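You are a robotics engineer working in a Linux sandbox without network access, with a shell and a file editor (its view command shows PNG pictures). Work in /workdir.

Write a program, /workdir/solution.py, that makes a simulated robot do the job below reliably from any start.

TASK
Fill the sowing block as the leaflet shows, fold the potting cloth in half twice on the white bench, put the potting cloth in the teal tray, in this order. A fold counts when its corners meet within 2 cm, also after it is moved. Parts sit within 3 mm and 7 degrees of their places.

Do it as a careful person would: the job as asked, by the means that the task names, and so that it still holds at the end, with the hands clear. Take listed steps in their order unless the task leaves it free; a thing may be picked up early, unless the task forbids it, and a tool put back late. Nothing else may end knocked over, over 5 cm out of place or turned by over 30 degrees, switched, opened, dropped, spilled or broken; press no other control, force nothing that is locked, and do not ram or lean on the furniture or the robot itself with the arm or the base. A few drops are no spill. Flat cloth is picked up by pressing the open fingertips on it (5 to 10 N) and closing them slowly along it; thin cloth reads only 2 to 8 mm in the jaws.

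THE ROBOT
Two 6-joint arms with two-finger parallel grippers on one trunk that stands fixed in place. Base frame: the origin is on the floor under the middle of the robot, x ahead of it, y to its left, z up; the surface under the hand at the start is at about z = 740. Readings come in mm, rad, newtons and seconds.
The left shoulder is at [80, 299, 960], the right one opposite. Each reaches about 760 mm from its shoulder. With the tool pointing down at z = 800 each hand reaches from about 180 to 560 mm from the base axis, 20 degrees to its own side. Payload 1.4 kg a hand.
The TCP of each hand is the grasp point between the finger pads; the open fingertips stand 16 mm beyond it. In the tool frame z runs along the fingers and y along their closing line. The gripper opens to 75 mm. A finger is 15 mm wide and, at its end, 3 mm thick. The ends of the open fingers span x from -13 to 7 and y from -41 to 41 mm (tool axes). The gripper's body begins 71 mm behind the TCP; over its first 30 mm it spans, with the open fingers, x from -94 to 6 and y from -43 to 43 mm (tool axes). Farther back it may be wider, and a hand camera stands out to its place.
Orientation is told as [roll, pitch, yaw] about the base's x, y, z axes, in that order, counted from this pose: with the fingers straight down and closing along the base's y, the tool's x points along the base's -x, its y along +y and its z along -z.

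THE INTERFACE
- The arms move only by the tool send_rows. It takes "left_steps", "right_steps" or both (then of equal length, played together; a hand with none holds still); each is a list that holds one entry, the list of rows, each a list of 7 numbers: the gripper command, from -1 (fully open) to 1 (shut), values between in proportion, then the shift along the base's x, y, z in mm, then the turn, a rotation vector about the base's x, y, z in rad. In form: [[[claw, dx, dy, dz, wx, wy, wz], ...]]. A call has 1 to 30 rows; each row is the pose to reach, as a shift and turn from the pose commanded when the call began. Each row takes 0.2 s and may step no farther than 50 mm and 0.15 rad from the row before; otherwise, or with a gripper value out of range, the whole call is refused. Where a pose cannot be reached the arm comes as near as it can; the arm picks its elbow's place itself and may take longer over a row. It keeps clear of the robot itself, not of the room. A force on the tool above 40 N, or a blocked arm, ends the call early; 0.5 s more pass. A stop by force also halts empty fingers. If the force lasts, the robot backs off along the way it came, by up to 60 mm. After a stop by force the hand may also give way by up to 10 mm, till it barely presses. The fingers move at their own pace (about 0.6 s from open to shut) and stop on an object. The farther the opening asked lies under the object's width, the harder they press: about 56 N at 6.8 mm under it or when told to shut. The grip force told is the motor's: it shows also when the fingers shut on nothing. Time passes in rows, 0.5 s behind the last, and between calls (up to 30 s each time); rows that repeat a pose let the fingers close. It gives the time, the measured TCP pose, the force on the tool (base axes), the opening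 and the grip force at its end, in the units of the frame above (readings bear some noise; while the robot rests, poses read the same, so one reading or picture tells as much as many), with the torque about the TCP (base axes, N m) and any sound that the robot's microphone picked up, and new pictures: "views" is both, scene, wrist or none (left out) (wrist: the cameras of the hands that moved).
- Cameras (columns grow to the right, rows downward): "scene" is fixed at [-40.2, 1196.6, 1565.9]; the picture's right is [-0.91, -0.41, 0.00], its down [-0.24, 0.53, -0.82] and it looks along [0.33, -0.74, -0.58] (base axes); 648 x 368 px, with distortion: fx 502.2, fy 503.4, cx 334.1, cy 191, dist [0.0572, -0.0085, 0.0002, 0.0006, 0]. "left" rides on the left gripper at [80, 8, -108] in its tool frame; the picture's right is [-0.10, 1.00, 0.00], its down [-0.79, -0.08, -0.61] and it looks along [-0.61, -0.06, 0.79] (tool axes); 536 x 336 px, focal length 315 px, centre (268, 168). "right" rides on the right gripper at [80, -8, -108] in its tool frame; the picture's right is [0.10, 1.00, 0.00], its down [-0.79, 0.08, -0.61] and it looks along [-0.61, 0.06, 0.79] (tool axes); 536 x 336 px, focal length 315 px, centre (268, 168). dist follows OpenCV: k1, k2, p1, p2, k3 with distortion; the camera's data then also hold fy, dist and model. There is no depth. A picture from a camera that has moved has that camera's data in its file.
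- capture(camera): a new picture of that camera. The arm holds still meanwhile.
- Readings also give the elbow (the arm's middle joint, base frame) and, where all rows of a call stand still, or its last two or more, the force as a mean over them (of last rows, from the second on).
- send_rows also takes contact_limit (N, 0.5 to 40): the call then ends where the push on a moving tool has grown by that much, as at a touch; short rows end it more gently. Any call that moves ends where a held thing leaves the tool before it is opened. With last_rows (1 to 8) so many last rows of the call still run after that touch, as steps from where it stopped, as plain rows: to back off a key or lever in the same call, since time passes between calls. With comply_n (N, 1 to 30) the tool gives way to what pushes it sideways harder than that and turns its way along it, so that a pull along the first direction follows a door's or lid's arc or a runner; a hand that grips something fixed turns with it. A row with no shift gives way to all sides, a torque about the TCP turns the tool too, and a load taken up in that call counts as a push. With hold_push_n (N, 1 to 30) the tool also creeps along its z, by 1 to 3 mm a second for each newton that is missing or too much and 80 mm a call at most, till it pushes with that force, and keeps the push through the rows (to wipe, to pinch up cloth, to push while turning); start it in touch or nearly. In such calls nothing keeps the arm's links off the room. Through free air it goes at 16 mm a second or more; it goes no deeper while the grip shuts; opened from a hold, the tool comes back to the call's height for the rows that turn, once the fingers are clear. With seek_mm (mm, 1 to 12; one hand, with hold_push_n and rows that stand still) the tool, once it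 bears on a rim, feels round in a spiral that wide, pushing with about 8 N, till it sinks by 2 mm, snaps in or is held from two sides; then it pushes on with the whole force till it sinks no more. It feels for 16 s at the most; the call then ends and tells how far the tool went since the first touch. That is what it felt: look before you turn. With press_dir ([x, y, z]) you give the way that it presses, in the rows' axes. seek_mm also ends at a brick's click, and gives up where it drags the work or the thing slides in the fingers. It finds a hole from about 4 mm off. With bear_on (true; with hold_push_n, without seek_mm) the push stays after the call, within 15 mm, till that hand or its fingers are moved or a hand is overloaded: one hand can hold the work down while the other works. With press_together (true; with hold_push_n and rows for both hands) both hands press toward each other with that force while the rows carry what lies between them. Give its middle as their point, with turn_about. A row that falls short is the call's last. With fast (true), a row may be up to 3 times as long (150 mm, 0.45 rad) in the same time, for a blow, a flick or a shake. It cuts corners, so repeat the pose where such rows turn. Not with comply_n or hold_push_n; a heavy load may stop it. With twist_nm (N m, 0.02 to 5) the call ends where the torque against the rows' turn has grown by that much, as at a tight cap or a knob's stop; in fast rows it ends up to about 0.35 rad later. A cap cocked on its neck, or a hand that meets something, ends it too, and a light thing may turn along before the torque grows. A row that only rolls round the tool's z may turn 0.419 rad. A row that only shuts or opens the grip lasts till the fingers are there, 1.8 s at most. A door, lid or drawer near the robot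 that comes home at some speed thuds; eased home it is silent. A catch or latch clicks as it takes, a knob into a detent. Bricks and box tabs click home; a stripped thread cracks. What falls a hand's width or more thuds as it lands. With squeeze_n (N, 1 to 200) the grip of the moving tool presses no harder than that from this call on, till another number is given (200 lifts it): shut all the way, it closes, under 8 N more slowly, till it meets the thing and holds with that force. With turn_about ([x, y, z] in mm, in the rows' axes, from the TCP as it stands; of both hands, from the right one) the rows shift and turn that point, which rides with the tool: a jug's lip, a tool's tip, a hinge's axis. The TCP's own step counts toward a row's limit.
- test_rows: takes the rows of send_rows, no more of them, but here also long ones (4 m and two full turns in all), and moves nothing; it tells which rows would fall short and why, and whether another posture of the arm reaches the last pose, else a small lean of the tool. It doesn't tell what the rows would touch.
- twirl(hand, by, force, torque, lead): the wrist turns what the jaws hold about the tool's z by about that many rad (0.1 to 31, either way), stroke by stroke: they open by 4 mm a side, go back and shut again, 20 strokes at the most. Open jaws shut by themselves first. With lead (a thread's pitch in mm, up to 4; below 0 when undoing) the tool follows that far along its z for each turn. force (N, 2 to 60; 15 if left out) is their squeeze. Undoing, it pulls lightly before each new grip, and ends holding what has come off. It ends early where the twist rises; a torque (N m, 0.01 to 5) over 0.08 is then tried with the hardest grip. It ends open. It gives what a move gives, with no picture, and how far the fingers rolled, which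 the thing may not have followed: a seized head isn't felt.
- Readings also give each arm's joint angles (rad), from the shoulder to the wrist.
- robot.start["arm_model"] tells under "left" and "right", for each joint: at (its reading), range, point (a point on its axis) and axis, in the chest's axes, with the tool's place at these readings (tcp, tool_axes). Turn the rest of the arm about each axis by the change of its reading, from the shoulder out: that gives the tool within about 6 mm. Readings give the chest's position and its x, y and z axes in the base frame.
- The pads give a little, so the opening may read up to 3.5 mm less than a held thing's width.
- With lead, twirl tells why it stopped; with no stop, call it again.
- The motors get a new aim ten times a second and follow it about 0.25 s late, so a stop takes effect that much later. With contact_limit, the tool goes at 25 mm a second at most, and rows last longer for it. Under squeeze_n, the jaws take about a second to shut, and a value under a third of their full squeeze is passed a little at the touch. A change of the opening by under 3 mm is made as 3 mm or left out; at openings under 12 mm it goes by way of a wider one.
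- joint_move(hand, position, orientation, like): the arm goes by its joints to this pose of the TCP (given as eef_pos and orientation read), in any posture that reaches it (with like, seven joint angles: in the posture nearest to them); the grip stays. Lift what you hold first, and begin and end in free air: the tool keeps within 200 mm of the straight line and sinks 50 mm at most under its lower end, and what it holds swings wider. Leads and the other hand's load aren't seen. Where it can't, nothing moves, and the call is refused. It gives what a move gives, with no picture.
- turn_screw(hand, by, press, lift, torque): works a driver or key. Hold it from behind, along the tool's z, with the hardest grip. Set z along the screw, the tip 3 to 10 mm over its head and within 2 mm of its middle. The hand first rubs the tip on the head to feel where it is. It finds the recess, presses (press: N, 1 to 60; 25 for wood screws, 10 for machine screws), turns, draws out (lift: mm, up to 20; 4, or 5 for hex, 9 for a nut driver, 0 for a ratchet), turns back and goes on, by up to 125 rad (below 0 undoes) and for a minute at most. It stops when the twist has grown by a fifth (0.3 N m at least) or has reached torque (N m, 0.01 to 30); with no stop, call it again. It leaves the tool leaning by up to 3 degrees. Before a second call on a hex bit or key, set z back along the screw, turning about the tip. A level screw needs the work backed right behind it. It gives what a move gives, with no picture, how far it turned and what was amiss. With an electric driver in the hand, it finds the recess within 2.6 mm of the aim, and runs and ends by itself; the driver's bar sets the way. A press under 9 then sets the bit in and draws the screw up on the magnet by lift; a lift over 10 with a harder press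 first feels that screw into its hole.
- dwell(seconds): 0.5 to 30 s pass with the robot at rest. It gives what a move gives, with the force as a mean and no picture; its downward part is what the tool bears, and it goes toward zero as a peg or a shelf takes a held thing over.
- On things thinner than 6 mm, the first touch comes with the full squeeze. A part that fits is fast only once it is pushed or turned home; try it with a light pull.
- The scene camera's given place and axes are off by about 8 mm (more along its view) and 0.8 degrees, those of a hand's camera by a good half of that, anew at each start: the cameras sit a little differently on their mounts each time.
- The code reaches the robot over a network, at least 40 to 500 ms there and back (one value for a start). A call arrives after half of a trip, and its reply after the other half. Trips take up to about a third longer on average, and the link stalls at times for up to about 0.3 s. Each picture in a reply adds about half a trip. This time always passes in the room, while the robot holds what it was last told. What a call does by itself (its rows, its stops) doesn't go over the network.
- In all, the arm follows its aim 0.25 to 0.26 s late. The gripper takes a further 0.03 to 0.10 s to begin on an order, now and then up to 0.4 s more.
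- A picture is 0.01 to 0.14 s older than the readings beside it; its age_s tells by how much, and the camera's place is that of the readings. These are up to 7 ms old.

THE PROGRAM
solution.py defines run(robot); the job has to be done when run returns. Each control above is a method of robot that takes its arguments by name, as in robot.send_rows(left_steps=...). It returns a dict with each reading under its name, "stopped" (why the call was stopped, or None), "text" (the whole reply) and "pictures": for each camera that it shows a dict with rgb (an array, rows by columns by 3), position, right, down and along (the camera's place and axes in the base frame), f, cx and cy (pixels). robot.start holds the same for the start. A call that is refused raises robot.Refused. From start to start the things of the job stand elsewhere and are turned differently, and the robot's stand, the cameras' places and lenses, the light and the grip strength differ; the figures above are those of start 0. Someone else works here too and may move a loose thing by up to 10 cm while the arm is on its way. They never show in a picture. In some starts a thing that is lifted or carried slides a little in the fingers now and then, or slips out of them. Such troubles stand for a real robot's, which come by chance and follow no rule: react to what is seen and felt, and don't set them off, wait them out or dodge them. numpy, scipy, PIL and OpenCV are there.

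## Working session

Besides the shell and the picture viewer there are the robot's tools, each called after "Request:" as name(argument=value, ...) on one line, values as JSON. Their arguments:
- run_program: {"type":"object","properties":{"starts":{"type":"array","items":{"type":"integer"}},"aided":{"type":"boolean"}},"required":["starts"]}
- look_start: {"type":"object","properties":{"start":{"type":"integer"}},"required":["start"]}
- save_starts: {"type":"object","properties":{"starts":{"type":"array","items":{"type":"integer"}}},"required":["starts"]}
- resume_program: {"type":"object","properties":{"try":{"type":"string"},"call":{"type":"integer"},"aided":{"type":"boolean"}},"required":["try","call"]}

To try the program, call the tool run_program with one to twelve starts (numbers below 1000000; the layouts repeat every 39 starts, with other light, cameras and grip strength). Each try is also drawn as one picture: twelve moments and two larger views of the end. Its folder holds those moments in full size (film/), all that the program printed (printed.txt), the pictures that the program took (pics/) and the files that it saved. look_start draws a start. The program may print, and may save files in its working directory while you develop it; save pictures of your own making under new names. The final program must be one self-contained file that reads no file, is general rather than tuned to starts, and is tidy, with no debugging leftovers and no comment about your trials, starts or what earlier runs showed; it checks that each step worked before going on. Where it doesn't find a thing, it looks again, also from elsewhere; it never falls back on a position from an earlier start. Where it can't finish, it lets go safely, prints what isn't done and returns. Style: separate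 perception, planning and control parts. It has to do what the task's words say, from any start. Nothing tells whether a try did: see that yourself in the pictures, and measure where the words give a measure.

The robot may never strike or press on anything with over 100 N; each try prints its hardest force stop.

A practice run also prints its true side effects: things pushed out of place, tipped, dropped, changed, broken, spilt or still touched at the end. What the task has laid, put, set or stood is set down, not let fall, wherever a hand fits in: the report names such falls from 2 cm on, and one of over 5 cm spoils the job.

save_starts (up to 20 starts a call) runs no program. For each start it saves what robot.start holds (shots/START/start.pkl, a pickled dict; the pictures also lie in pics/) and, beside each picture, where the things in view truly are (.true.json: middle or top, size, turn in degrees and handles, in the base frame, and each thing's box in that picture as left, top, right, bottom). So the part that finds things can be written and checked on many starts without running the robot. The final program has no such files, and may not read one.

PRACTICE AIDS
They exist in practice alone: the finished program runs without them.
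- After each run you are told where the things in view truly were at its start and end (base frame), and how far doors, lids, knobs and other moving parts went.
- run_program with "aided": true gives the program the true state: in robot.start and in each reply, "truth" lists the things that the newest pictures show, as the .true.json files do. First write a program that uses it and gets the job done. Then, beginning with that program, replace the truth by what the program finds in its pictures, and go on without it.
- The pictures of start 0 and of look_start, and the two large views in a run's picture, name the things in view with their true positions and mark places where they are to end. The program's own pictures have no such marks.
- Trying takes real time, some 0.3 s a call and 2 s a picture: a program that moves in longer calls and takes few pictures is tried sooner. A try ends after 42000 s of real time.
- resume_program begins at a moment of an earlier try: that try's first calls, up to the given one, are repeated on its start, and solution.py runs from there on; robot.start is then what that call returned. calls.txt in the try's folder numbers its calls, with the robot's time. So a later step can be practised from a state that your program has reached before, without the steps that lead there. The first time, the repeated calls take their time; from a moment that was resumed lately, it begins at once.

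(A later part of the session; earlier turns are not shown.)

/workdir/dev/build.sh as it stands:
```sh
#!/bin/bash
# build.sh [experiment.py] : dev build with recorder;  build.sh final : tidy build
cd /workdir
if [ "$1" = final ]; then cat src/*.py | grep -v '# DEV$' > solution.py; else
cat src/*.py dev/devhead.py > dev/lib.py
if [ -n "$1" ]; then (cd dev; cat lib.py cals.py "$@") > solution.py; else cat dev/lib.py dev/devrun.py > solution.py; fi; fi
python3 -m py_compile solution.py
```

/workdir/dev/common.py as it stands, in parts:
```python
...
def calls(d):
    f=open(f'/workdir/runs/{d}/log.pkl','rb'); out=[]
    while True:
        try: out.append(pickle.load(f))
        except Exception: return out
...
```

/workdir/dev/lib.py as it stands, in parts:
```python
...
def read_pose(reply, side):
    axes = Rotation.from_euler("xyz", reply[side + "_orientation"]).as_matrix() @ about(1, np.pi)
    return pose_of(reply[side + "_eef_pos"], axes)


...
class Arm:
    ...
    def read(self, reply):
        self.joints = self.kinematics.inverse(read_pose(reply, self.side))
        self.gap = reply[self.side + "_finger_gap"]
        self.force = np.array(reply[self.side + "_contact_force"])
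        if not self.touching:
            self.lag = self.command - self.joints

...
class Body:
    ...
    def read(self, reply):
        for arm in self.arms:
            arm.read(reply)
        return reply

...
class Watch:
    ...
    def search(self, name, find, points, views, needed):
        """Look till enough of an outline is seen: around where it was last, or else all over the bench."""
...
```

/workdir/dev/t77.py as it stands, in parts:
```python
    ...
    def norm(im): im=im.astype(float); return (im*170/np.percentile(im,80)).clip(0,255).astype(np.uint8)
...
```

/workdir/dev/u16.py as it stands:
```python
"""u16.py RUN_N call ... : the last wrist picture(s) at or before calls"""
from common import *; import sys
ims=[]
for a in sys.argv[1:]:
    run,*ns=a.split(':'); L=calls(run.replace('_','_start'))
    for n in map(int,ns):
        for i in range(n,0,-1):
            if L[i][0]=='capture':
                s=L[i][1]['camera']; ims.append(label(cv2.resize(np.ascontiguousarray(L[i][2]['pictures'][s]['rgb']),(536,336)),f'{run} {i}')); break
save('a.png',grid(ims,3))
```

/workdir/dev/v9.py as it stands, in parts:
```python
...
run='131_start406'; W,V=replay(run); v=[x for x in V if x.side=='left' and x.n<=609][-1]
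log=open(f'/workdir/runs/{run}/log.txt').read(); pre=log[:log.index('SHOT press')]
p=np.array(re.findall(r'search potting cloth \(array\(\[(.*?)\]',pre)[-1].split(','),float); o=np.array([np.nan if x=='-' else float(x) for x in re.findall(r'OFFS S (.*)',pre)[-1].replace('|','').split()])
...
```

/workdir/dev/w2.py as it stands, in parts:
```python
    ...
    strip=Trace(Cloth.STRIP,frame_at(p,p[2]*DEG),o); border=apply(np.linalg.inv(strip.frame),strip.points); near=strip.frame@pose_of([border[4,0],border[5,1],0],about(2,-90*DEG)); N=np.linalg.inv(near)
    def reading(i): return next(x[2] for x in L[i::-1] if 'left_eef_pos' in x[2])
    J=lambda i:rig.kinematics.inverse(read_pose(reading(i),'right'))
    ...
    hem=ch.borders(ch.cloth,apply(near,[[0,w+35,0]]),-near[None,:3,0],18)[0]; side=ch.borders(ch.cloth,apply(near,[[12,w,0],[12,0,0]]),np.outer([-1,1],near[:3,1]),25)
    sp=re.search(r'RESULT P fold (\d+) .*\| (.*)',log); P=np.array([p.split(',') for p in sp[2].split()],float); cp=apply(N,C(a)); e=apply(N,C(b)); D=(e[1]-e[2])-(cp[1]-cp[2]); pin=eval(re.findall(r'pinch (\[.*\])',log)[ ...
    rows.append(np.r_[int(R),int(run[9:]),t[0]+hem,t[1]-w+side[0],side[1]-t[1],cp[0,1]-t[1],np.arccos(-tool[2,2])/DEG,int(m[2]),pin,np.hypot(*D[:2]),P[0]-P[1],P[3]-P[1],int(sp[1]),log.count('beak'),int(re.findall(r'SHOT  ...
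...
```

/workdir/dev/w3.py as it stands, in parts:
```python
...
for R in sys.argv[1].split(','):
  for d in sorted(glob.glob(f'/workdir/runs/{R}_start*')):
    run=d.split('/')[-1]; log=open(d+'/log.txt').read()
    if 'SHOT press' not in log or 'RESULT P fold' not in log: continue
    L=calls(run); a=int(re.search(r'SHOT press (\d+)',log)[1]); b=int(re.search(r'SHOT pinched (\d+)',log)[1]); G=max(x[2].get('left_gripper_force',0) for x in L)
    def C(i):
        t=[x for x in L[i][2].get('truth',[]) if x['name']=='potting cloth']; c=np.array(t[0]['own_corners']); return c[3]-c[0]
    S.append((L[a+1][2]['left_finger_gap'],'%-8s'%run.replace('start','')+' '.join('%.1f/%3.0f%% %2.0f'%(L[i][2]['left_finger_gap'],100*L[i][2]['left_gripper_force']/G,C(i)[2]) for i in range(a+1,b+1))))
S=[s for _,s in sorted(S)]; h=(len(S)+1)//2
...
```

```bash
cd /workdir/dev && cat > w4.py <<'EOF'
from common import *; import glob,re,sys
S=[]
def pose(r,s):
    A=Rot.from_euler('xyz',r[s+'_orientation']).as_matrix()@np.diag([-1,1,-1]); return np.array(r[s+'_eef_pos'])+16*A[:,2],A[:,1]*np.sign(A[0,1]),r[s+'_finger_gap']
for R in sys.argv[1].split(','):
  for d in sorted(glob.glob(f'/workdir/runs/{R}_start*')):
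    run=d.split('/')[-1]; log=open(d+'/log.txt').read()
    if 'SHOT press' not in log or 'RESULT P fold' not in log: continue
    L=calls(run); b=int(re.findall(r'\[(\d+) \d+s\]\s+pinch ',log)[-1]); a=max(i for i in range(b) if L[i][0]=='dwell')
    def C(i): return np.array([x for x in L[i][2].get('truth',[]) if x['name']=='potting cloth'][0]['own_corners'])
    o=[]
    for s in ('left','right'):
        (p,y,g),(q,_,h)=pose(L[a][2],s),pose(L[b][2],s); o+=[(q-p)@y-(g-h)/2,np.array(L[b][2][s+'_contact_force'])@y]
    D=C(b+2)-C(a); sp=re.search(r'RESULT P fold (\d+) .*\| (.*)',log); P=np.array([p.split(',') for p in sp[2].split()],float)
    S.append((o[0],'%-8s'%run.replace('start','')+' L%4.0f %2.0fN R%4.0f %2.0fN far%4.0f slip%3.0f c0%4d c3%3d'%(*o,D[1]@y,np.linalg.norm((D[2]-D[1])[:2]),(P[0]-P[1])[0],(P[3]-P[1])[0])))
S=[s for _,s in sorted(S)]; h=(len(S)+1)//2
for a,b in zip(S[:h],S[h:]+['']): print('%-52s'%a,'|',b)
EOF
python3 w4.py 119,120,129,130,131,132,133,139
```

```text
139_406  L -10 -4N R  -8  1N far  -9 slip 11 c0 -20 c3 -1 | 130_377  L  -3 -3N R  -2 -3N far   0 slip  2 c0  -1 c3  4
129_355  L  -6 -0N R  -4 -3N far  -6 slip  1 c0   1 c3  5 | 130_396  L  -3 -1N R  -2 -4N far   1 slip  0 c0   4 c3  8
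131_402  L  -6 -2N R  -2 -3N far  -2 slip  1 c0   2 c3  8 | 130_366  L  -3 -3N R  -1 -3N far  -1 slip  1 c0   2 c3  6
129_354  L  -5 -1N R  -0 -2N far  -3 slip  4 c0  -2 c3  6 | 120_347  L  -3 -3N R  -3 -1N far  -3 slip  1 c0   1 c3  7
129_350  L  -5 -2N R -12 -1N far   1 slip  0 c0   1 c3  4 | 120_341  L  -3 -3N R  -3 -3N far  -2 slip  1 c0   5 c3  8
129_353  L  -5 -1N R  -6  0N far  -1 slip  1 c0   5 c3  8 | 139_1023 L  -3 -3N R  -3 -2N far  -4 slip  2 c0   1 c3  7
119_325  L  -5 -2N R  -4 -1N far  -5 slip  1 c0   4 c3  6 | 131_413  L  -3 -0N R  -5 -2N far  -2 slip  1 c0   3 c3  6
131_408  L  -5 -1N R  -4 -2N far  -4 slip  1 c0   3 c3  7 | 120_335  L  -3 -1N R  -2 -2N far  -1 slip  1 c0   2 c3  9
120_336  L  -5 -2N R  -1 -3N far  -3 slip  1 c0   7 c3 10 | 120_348  L  -3 -4N R  -2 -2N far  -2 slip  0 c0   6 c3  7
132_406  L  -5 -2N R  -6  2N far  -3 slip  0 c0  11 c3 17 | 119_333  L  -3 -3N R  -3 -2N far   3 slip  1 c0   0 c3  3
119_314  L  -4 -2N R  -2 -2N far   2 slip  0 c0   3 c3  6 | 130_395  L  -3 -2N R  -2 -2N far  -1 slip  1 c0   0 c3  5
120_339  L  -4 -2N R  -6 -2N far  -5 slip  0 c0   6 c3 12 | 130_364  L  -3 -1N R  -3 -2N far  -3 slip  0 c0   0 c3  4
131_404  L  -4 -2N R  -2 -2N far   0 slip  1 c0   0 c3  5 | 120_345  L  -3 -3N R  -3 -3N far  -2 slip  0 c0  -1 c3  3
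119_316  L  -4  0N R  -0 -3N far  -2 slip  1 c0  -2 c3  4 | 120_346  L  -3 -2N R  -4 -2N far  -2 slip  1 c0   1 c3  6
120_343  L  -4 -1N R  -8 -3N far   5 slip  0 c0   3 c3  3 | 133_406  L  -2 -3N R  -4 -0N far   0 slip  1 c0  -2 c3  5
129_356  L  -4 -2N R  -2 -2N far  -4 slip  1 c0   0 c3  4 | 131_406  L  -2 -3N R  -3  0N far   0 slip 13 c0 -14 c3  1
119_320  L  -4  0N R  -4 -3N far   1 slip  1 c0   7 c3  7 | 130_390  L  -2 -2N R  -2 -2N far  -1 slip  1 c0   2 c3  4
119_328  L  -4 -4N R  -3  0N far   1 slip  0 c0   4 c3  5 | 129_349  L  -2 -2N R  -2 -4N far   1 slip  0 c0   2 c3  7
129_359  L  -4  1N R  -2 -4N far   0 slip  1 c0   4 c3  8 | 139_419  L  -2 -1N R  -5 -3N far  -4 slip  1 c0   5 c3  6
119_329  L  -4 -2N R  -5 -1N far  -6 slip  1 c0  -2 c3  5 | 139_417  L  -2 -4N R  -5 -2N far  -1 slip  0 c0  -1 c3  3
119_323  L  -4 -2N R  -6 -1N far  -6 slip  1 c0  -3 c3  3 | 120_338  L  -2 -3N R  -4 -3N far   2 slip  3 c0  -3 c3  0
129_358  L  -4 -2N R  -3 -3N far  -0 slip  1 c0   1 c3  8 | 139_416  L  -2 -2N R  -4 -2N far  -2 slip  1 c0   0 c3  6
129_357  L  -4 -1N R  -1 -4N far  -3 slip  1 c0   5 c3  9 | 139_423  L  -2 -2N R  -8 -4N far   6 slip  1 c0   4 c3  8
130_351  L  -4 -2N R  -5 -2N far  -4 slip  1 c0   0 c3  5 | 131_401  L  -2 -0N R  -2 -0N far  -4 slip  0 c0  -4 c3  4
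120_337  L  -4 -2N R  -4 -2N far  -3 slip  0 c0   1 c3  4 | 119_334  L  -2 -4N R  -3 -2N far  -4 slip  8 c0  -6 c3  2
119_315  L  -4 -1N R  -3 -2N far  -1 slip  0 c0   3 c3  7 | 131_412  L  -1 -5N R  -3 -1N far  -0 slip  1 c0   3 c3  8
139_415  L  -4 -1N R  -9 -3N far   6 slip  1 c0   2 c3  6 | 131_410  L  -1 -3N R  -8  0N far   2 slip  1 c0   1 c3  5
131_409  L  -4 -0N R  -6 -5N far -13 slip  1 c0   9 c3 14 | 130_383  L  -1 -3N R  -5 -2N far  -2 slip  0 c0   2 c3  4
139_424  L  -3 -1N R  -0 -3N far  -1 slip  2 c0   4 c3 10 | 139_418  L  -1 -2N R  -6 -3N far  -1 slip  1 c0   2 c3  6
130_375  L  -3 -2N R  -3 -4N far  -6 slip  1 c0   5 c3 10 | 131_400  L  -1 -1N R  -3 -1N far  -5 slip  1 c0   5 c3 17
139_421  L  -3 -1N R  -3 -4N far  -3 slip  1 c0   3 c3  7 | 130_368  L  -1 -2N R  -3 -2N far  -3 slip  0 c0  -1 c3  4
131_405  L  -3 -2N R  -4 -3N far   1 slip  1 c0   1 c3  7 | 129_352  L  -1 -4N R   0 -3N far  -0 slip  1 c0   2 c3  7
139_422  L  -3 -3N R  -2 -3N far   4 slip  0 c0   3 c3 12 | 120_344  L  -0 -4N R  -3 -2N far  -1 slip  1 c0  -1 c3  3
139_414  L  -3 -1N R  -2 -3N far  -4 slip  1 c0  10 c3 16 | 131_379  L   1 -2N R  -7 -3N far   3 slip  1 c0   6 c3 10
130_372  L  -3 -3N R  -4 -4N far   2 slip  0 c0   2 c3  6 | 
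```

```bash
cd /workdir/dev && sed -n '1,/def settle/p' ../src/60_control.py
```

```text
# ======================================================================================================
# Control
# ======================================================================================================

class Arm:
    """One arm's readings and commands. The command leads the wanted joints by the lag that friction causes.

    The load is a list of hulls in the tool frame.
    """

    FRICTION = np.array([1.5, 4.0, 2.0, 0.7, 1.0, 1.2]) / 1000
    STIFFNESS = np.array([80.0, 80.0, 80.0, 12.0, 12.0, 12.0]) * 1000

    def __init__(self, start, side):
        self.side, self.rig = side, Rig(start, side)
        self.kinematics = self.rig.kinematics
        self.touching = True
        self.read(start)
        self.take_stock()
        self.opening, self.load = self.gap, []

    def read(self, reply):
        self.joints = self.kinematics.inverse(read_pose(reply, self.side))
        self.gap = reply[self.side + "_finger_gap"]
        self.force = np.array(reply[self.side + "_contact_force"])
        if not self.touching:
            self.lag = self.command - self.joints

    def take_stock(self):
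        """Go on from where the arm stands, as the robot does after a call that ended early."""
        self.command, self.lag, self.drift = self.joints, np.zeros(6), np.zeros(6)

    @property
    def pose(self):
        return self.rig.tool(self.joints)

    @property
    def balls(self):
        return arm_balls(self.kinematics, self.joints)

    @property
    def wanted(self):
        return self.command - self.lag

    @property
    def goal(self):
        return self.rig.tool(self.wanted)

    def bearing(self, joints, force):
        """How far the soft joints must be led past their values for the fingertips to press down with a force."""
        def height(values):
            return apply(self.kinematics.forward(values), Hand.TIP * UP)[..., 2]

        return force * (height(joints)[..., None] - height(joints[..., None, :] + 1e-4 * np.eye(6))) / 1e-4 / self.STIFFNESS

    def rows(self, commands, gaps):
        origin = self.kinematics.forward(self.command)
        return [[float(np.clip(1 - 2 * gap / Hand.OPEN, -1, 1)), *map(float, twist_between(origin, pose))]
                for pose, gap in zip(self.kinematics.forward(commands), gaps)]


class Body:
    """Moves the arms and takes their pictures."""

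    def __init__(self, robot):
        self.robot = robot
        self.left, self.right = self.arms = Arm(robot.start, "left"), Arm(robot.start, "right")

    def other(self, arm):
        return self.right if arm is self.left else self.left

    def read(self, reply):
        for arm in self.arms:
            arm.read(reply)
        return reply

    @staticmethod
    def in_rows(ways):
        """The ways at one length, with joint values put in where a step is too long for a row."""
        count = max(len(way) for way in ways.values())
        full = np.array([np.r_[[arm.wanted], way, np.repeat(way[-1:], count - len(way), 0)] for arm, way in ways.items()])
        poses = np.array([arm.kinematics.forward(way + arm.lag) for arm, way in zip(ways, full)])
        steps = twist_between(poses[:, :-1].reshape(-1, 4, 4), poses[:, 1:].reshape(-1, 4, 4)).reshape(len(ways), count, 2, 3)
        parts = (np.linalg.norm(steps, axis=3) / [44, 0.135]).max((0, 2)).astype(int) + 1
        full = np.concatenate([np.linspace(full[:, k], full[:, k + 1], part + 1)[1:] for k, part in enumerate(parts)])
        ways = {arm: full[:, k] for k, arm in enumerate(ways)}
        return (ways, count) if len(full) == count else Body.in_rows(ways)

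    def play(self, ways, gaps=None, rest=0, touching=False, **options):
        """Lead arms through wanted joint values while their fingers go evenly to new gaps.

        Tells whether all rows ran. In free air the lag is measured anew at the end.
        """
        ways, count = self.in_rows(ways)
        tracks = {}
        for arm, way in ways.items():
            way = np.r_[way, np.repeat(way[-1:], rest, 0)]
            ahead = way[np.minimum(np.arange(len(way)) + 1, len(way) - 1)] - np.r_[[arm.wanted], way[:-1]]
            lags = []
            for step in ahead:
                drift = np.where(np.abs(step) > 0.0004, np.sign(step), arm.drift)
                arm.lag, arm.drift = arm.lag + arm.FRICTION * (drift - arm.drift), drift
                lags.append(arm.lag)
            gap = (gaps or {}).get(arm, arm.opening)
            tracks[arm] = way + lags, np.interp(np.arange(1, len(way) + 1), [0, count], [arm.opening, gap])
        for first in range(0, count + rest, 30):
            part = {arm: (commands[first:first + 30], widths[first:first + 30]) for arm, (commands, widths) in tracks.items()}
            steps = {arm.side + "_steps": [arm.rows(*part[arm])] for arm in part}
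            reply = self.robot.send_rows(views="none", **steps, **options)
            for arm, (commands, widths) in part.items():
                arm.command, arm.opening, arm.touching = commands[-1], widths[-1], touching
            self.read(reply)
            if reply["stopped"] or "out of reach" in reply["text"]:
                for arm in part:
                    arm.take_stock()
                return False
        return True

    def allows(self, arm, poses):
        """Whether the robot finds these tool poses within its reach and clear of itself."""
        rows = arm.rows(arm.rig.joints_for(poses), [arm.opening] * len(poses))
        return "short" not in self.robot.test_rows(**{arm.side + "_steps": [rows]})["text"]

    def follow_all(self, courses, step=30.0, gaps=None, **options):
        """Move tools in straight lines through equally many poses each, in step with each other."""
        stops = np.array([[arm.goal, *poses] for arm, poses in courses.items()])
        lines = np.concatenate([poses_between(stops[:, k], stops[:, k + 1], step) for k in range(stops.shape[1] - 1)])
        return self.play({arm: arm.rig.joints_for(lines[:, k]) for k, arm in enumerate(courses)}, gaps, **options)

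    def follow(self, arm, poses, step=30.0, **options):
        return self.follow_all({arm: poses}, step, **options)

    def travel(self, arm, joints, gap=None):
        """Go from one raised posture to another."""
        if np.abs(joints - arm.wanted).max() < 0.02 and gap in (None, arm.opening):
            return True
        way = high_way(arm.kinematics, arm.wanted, joints, arm.load, self.other(arm).balls)
        return self.play({arm: way}, None if gap is None else {arm: gap}, rest=1)

    def settle(self, arm, pose, point, across=0.6, upright=2.0, tries=6):
```

```bash
cd /workdir/dev && cat > w5.py <<'EOF'
"""commanded motion of the inner fingertip in the closing call, and the spring (command - reading) at the press"""
from common import *; import glob,re,sys
S=[]
for a in sys.argv[1:]:
    run=a.replace('_','_start'); log=open(f'/workdir/runs/{run}/log.txt').read(); L=calls(run)
    b=int(re.findall(r'\[(\d+) \d+s\]\s+pinch ',log)[-1]); i=max(i for i in range(b) if L[i][0]=='dwell'); r=L[i][2]; o=a
    for s in ('left','right'):
        A=Rot.from_euler('xyz',r[s+'_orientation']).as_matrix()@np.diag([-1,1,-1]); y=A[:,1]*np.sign(A[0,1]); g=r[s+'_finger_gap']; rows=np.array(L[b][1][s+'_steps'][0])[[0,3,6,10]]
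        tip=lambda w,gap,sg:Rot.from_rotvec(w).as_matrix()@(16*A[:,2]+sg*y*gap/2)
        o+=' | '+' '.join('%5.1f,%4.1f'%tuple((lambda d:(d@y,d[2]))(w[1:4]+tip(w[4:],(1-w[0])*37.5,1)-tip([0,0,0],g,1))) for w in rows)+' F %.0f,%.0f'%(np.array(r[s+'_contact_force'])@y,r[s+'_contact_force'][2])+' lean %.1f'%np.degrees(y[2])
    print('%-9s'%o)
EOF
python3 w5.py 139_406 131_406 132_406 133_406 139_414 139_415 139_416 139_417 139_418 139_419 139_421
```

```text
139_406 |   1.3, 0.5   1.3,-0.6  -1.1, 0.3  -2.3,-3.9 F -0,16 lean -0.7 |   1.5, 0.1   2.1,-1.3   2.7,-2.7   3.4,-4.6 F 2,14 lean 5.1
131_406 |   2.7, 0.5   2.8,-0.6   0.5, 0.3  -0.7,-3.8 F -0,15 lean -0.7 |   2.0, 0.2   2.6,-1.2   3.2,-2.6   4.0,-4.4 F 1,16 lean 5.0
132_406 |   1.7, 0.5   1.8,-0.5  -0.5, 0.4  -1.6,-3.7 F 0,15 lean -0.6 |   1.8, 0.1   2.4,-1.3   3.0,-2.7   3.7,-4.7 F 1,14 lean 5.0
133_406 |   1.7, 0.5   1.8,-0.5  -0.5, 0.4  -1.6,-3.7 F -1,16 lean -0.6 |   1.8, 0.1   2.4,-1.3   2.9,-2.8   3.7,-4.8 F 1,12 lean 5.6
139_414 |   1.6, 0.2   1.4,-1.2  -1.1,-0.9  -3.2,-4.9 F 1,18 lean 4.1 |   1.3, 0.4   1.9,-0.2   2.4,-0.8   3.2,-1.6 F -2,14 lean -1.3
139_415 |   3.0, 0.4   2.9,-1.1   0.5,-0.6  -1.2,-4.9 F 2,14 lean 3.8 |   1.6, 0.4   2.3,-0.3   2.9,-1.0   3.8,-1.9 F -1,14 lean 0.2
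139_416 |   2.2, 0.3   2.0,-0.8  -0.5,-0.5  -2.4,-4.1 F -3,17 lean 1.5 |   2.1, 0.4   2.7,-0.6   3.3,-1.7   4.1,-3.1 F -1,14 lean 0.5
139_417 |   1.2, 0.4   1.1,-0.4  -1.7, 0.2  -3.3,-2.9 F -3,17 lean -2.1 |   1.3, 0.4   1.9,-0.6   2.5,-1.7   3.2,-3.0 F -1,14 lean 1.6
139_418 |   2.1, 0.3   1.9,-1.0  -0.8,-0.5  -3.0,-4.5 F -0,14 lean 1.5 |   1.8, 0.4   2.3,-0.4   2.9,-1.2   3.7,-2.2 F -1,14 lean 0.6
139_419 |   2.5, 0.3   2.3,-1.0  -0.2,-0.6  -2.2,-4.7 F 1,17 lean 2.6 |   2.1, 0.4   2.7,-0.4   3.3,-1.2   4.2,-2.2 F -2,16 lean -0.8
139_421 |   2.3, 0.4   2.2,-0.8  -0.1,-0.3  -1.7,-4.3 F 0,16 lean 2.8 |   1.9, 0.3   2.6,-0.6   3.2,-1.4   4.1,-2.6 F -1,17 lean -0.7
```

```bash
cd /workdir/dev && sed -n '/^class Cloth/,/^class Tray/p' ../src/10_things.py; sed -n '/^class Trace/,$p' ../src/28_seecloth.py; python3 - <<'EOF'
import re,glob,numpy as np
W=[]
for f in sorted(glob.glob('/workdir/runs/1[123]?_start*/log.txt')):
    t=open(f).read()
    if 'SHOT press' not in t or 'OFFS S' not in t or int(f[14:17])<119: continue
    o=np.array([np.nan if x=='-' else float(x) for x in re.findall(r'OFFS S (.*)',t[:t.index('SHOT press')])[-1].replace('|','').split()]); W.append(o)
    if abs(o[4]+o[10]-0)>5 or abs(o[5]-o[9]-5)>5: print(f[14:-8],o[[4,10]],o[5:10])
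W=np.array(W); print(np.nanmedian(W,0),np.nanstd(W,0).round(1)); print(np.sort(W[:,4]+W[:,10])); print(np.sort(W[:,5]-W[:,9]))
EOF
```

```text
class Cloth:
    """The potting cloth with its wavy hem: open, folded once and folded twice. The last fold lies at -x of its frame.

    The line that halves the open cloth runs along the y of the frame MIDDLE.
    """

    TOP = BENCH + 1
    OPEN = Outline([171, 162], [[1, 0, 7, 2, 1], [-5, -12, -8, -7, 0], [1, -10, -6, -6, 2], [-1, -1, 8, 5, 5]])
    MIDDLE = pose_of([0.5, 0, 0], about(2, -0.9 * DEG))
    STRIP = Outline([84, 162], height=20)
    PACKET = Outline([81, 85], height=30)
    END = Outline([30, 84], sides=(0, 1, 3))


class Tray:
class Trace:
    """An outline where it was seen, with how far the border lies outside each of its stations."""

    outline: Outline
    frame: np.ndarray
    offsets: np.ndarray

    @property
    def seen(self):
        return np.mean(~np.isnan(self.offsets))

    @property
    def misfit(self):
        return np.mean(np.minimum(np.nan_to_num(np.abs(self.offsets), nan=10), 20))

    @property
    def stagger(self):
        """How far the layers of folded cloth are shifted, told by its length on the side of the corners and by its width."""
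        sides = np.nan_to_num(self.offsets).reshape(4, 5)
        return max(abs((sides[1] + sides[3, ::-1])[:3].max()), 1.2 * (sides[0] + sides[2, ::-1])[1:4].max())

    @property
    def points(self):
        return apply(self.frame, self.outline.points + self.outline.normals * np.nan_to_num(self.offsets)[:, None])
119_start333 [-3.  3.] [  1.  -3.  -8. -11. -14.]
131_start409 [ -3. -13.] [ 5.  2. -2. -4. nan]
[-3. -3.  6.  1. -1.  5.  2. -1. -1. -1.  2. -4. -3. -2.  8.  3.  1. -1.
  0. -1.] [1.3 1.  1.  0.8 1.  1.7 1.4 1.4 1.6 1.8 2.1 1.2 1.3 2.2 1.6 2.4 1.5 0.9
 0.7 2.4]
[-16.  -4.  -3.  -2.  -2.  -2.  -1.  -1.  -1.  -1.  -1.  -1.  -1.  -1.
   0.   0.   0.   0.   0.   0.   0.   0.   0.   0.   0.   0.   1.   1.
   1.   1.   1.   1.   1.   1.   1.   1.   1.   2.   2.   2.   2.   2.
   2.   2.   2.   2.   2.   2.   2.   2.   2.   2.   2.   2.   2.   2.
   2.   3.   3.   3.   3.   3.   3.   3.   3.   4.   4.]
[ 1.  4.  4.  4.  5.  5.  5.  5.  5.  5.  5.  5.  5.  5.  5.  5.  6.  6.
  6.  6.  6.  6.  6.  6.  6.  6.  6.  6.  6.  6.  6.  6.  6.  6.  7.  7.
  7.  7.  7.  7.  7.  7.  7.  7.  7.  7.  7.  7.  7.  7.  7.  7.  7.  7.
  7.  8.  8.  8.  8.  8.  8.  9.  9.  9. 10. 15. nan]
```

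```bash
cd /workdir/dev && for r in 131_start409 119_start333; do sed '/SHOT press/q' ../runs/$r/log.txt | grep "unmoved\|search potting" | tail -2 | cut -c1-20; done > /tmp/x; cat /tmp/x; N=($(sed 's/\[//;s/ .*//' /tmp/x)); python3 u16.py 131_409:$((N[0]-3)):${N[0]}:${N[1]} 119_333:$((N[2]-3)):${N[2]}:${N[3]}
```

```text
[473 857s]   search 
[481 879s]   unmoved
[495 768s]   search 
[503 792s]   unmoved
```

View /workdir/view/a.png

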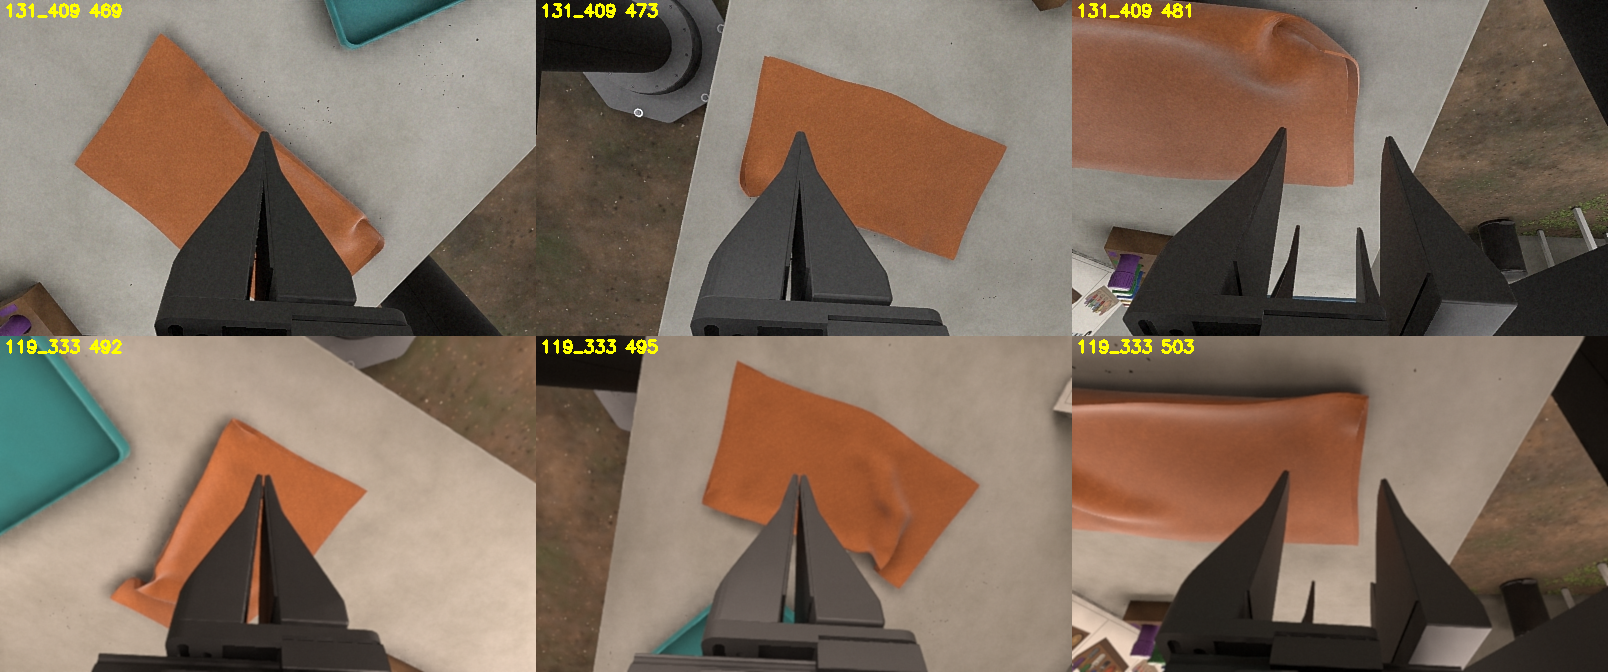

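```bash
cd /workdir/dev && cat > w6.py <<'EOF'
import re,glob,numpy as np
P=[];N=[]
for f in sorted(glob.glob('/workdir/runs/1[2-9]?_start*/log.txt')):
    t=open(f).read(); T=re.findall(r'RESULT P tray \d+ at \S+ \S+ (\S+)',t); e=re.findall(r'SHOT patted \d+ (\S+ \S+ \S+ \S+)',t)
    if int(f[14:17])<129 or not T or not e or '406' in f: continue
    C=np.array([c.split(',') for c in e[0].split()],float); a=np.radians(float(T[-1])); P.append((C-C[1])@np.array([[np.cos(a),-np.sin(a),0],[np.sin(a),np.cos(a),0],[0,0,1]])); N.append(t.count('SHOT beak'))
P=np.array(P); np.set_printoptions(precision=1,suppress=True,linewidth=150); print(len(P),np.bincount(N)); print(np.c_[P.mean(0),P.std(0),P.min(0),P.max(0)])
rng=np.random.default_rng(0); Q=np.repeat(P,300,0); n=rng.normal(0,2,(len(Q),1,3))*[1,1,0]; Q[:,[0,3]]+=n
for name,pairs in (('all',[(i,j) for i in range(4) for j in range(i)]),('ring',[(0,1),(1,2),(2,3),(3,0)])):
  print(name)
  for dx in (-5,-4,-3,-2,-1,0):
    row=[]
    for dy in (-2,-1,0,1,2):
        R=Q.copy(); R[:,[0,3]]+=[dx,dy,0]; row.append(100*(np.max([np.linalg.norm(R[:,i]-R[:,j],axis=1) for i,j in pairs],0)>20).mean())
    print(dx,np.array(row))
EOF
python3 w6.py
```

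```text
43 [ 0 40  2  0  1]
[[  4.1   5.   13.3   3.    2.6   1.  -11.3  -0.7  11.    8.1  10.   16. ]
 [  0.    0.    0.    0.    0.    0.    0.    0.    0.    0.    0.    0. ]
 [  4.1   1.8   2.    1.1   0.9   0.2   1.8   0.2   1.    6.2   4.2   2. ]
 [  7.9  -2.1  11.    2.6   3.1   2.4  -2.7 -12.    4.   14.9   3.1  14. ]]
all
-5 [3.8 3.3 3.1 3.  3.4]
-4 [3.8 3.4 3.1 2.9 3.2]
-3 [3.8 3.3 3.  2.9 3.1]
-2 [3.8 3.3 3.  2.9 3.2]
-1 [4.  3.6 3.3 3.1 3.5]
0 [4.5 4.  3.6 3.6 4.2]
ring
-5 [3.2 2.8 2.6 2.7 3.2]
-4 [3.1 2.7 2.4 2.4 2.8]
-3 [2.8 2.4 2.2 2.1 2.6]
-2 [2.5 2.1 1.9 1.9 2.2]
-1 [2.3 2.  1.7 1.7 2.2]
0 [2.2 2.  1.7 1.8 2.6]
```

```bash
cd /workdir/dev; ./build.sh y1.py
```

```text
(no output)
```

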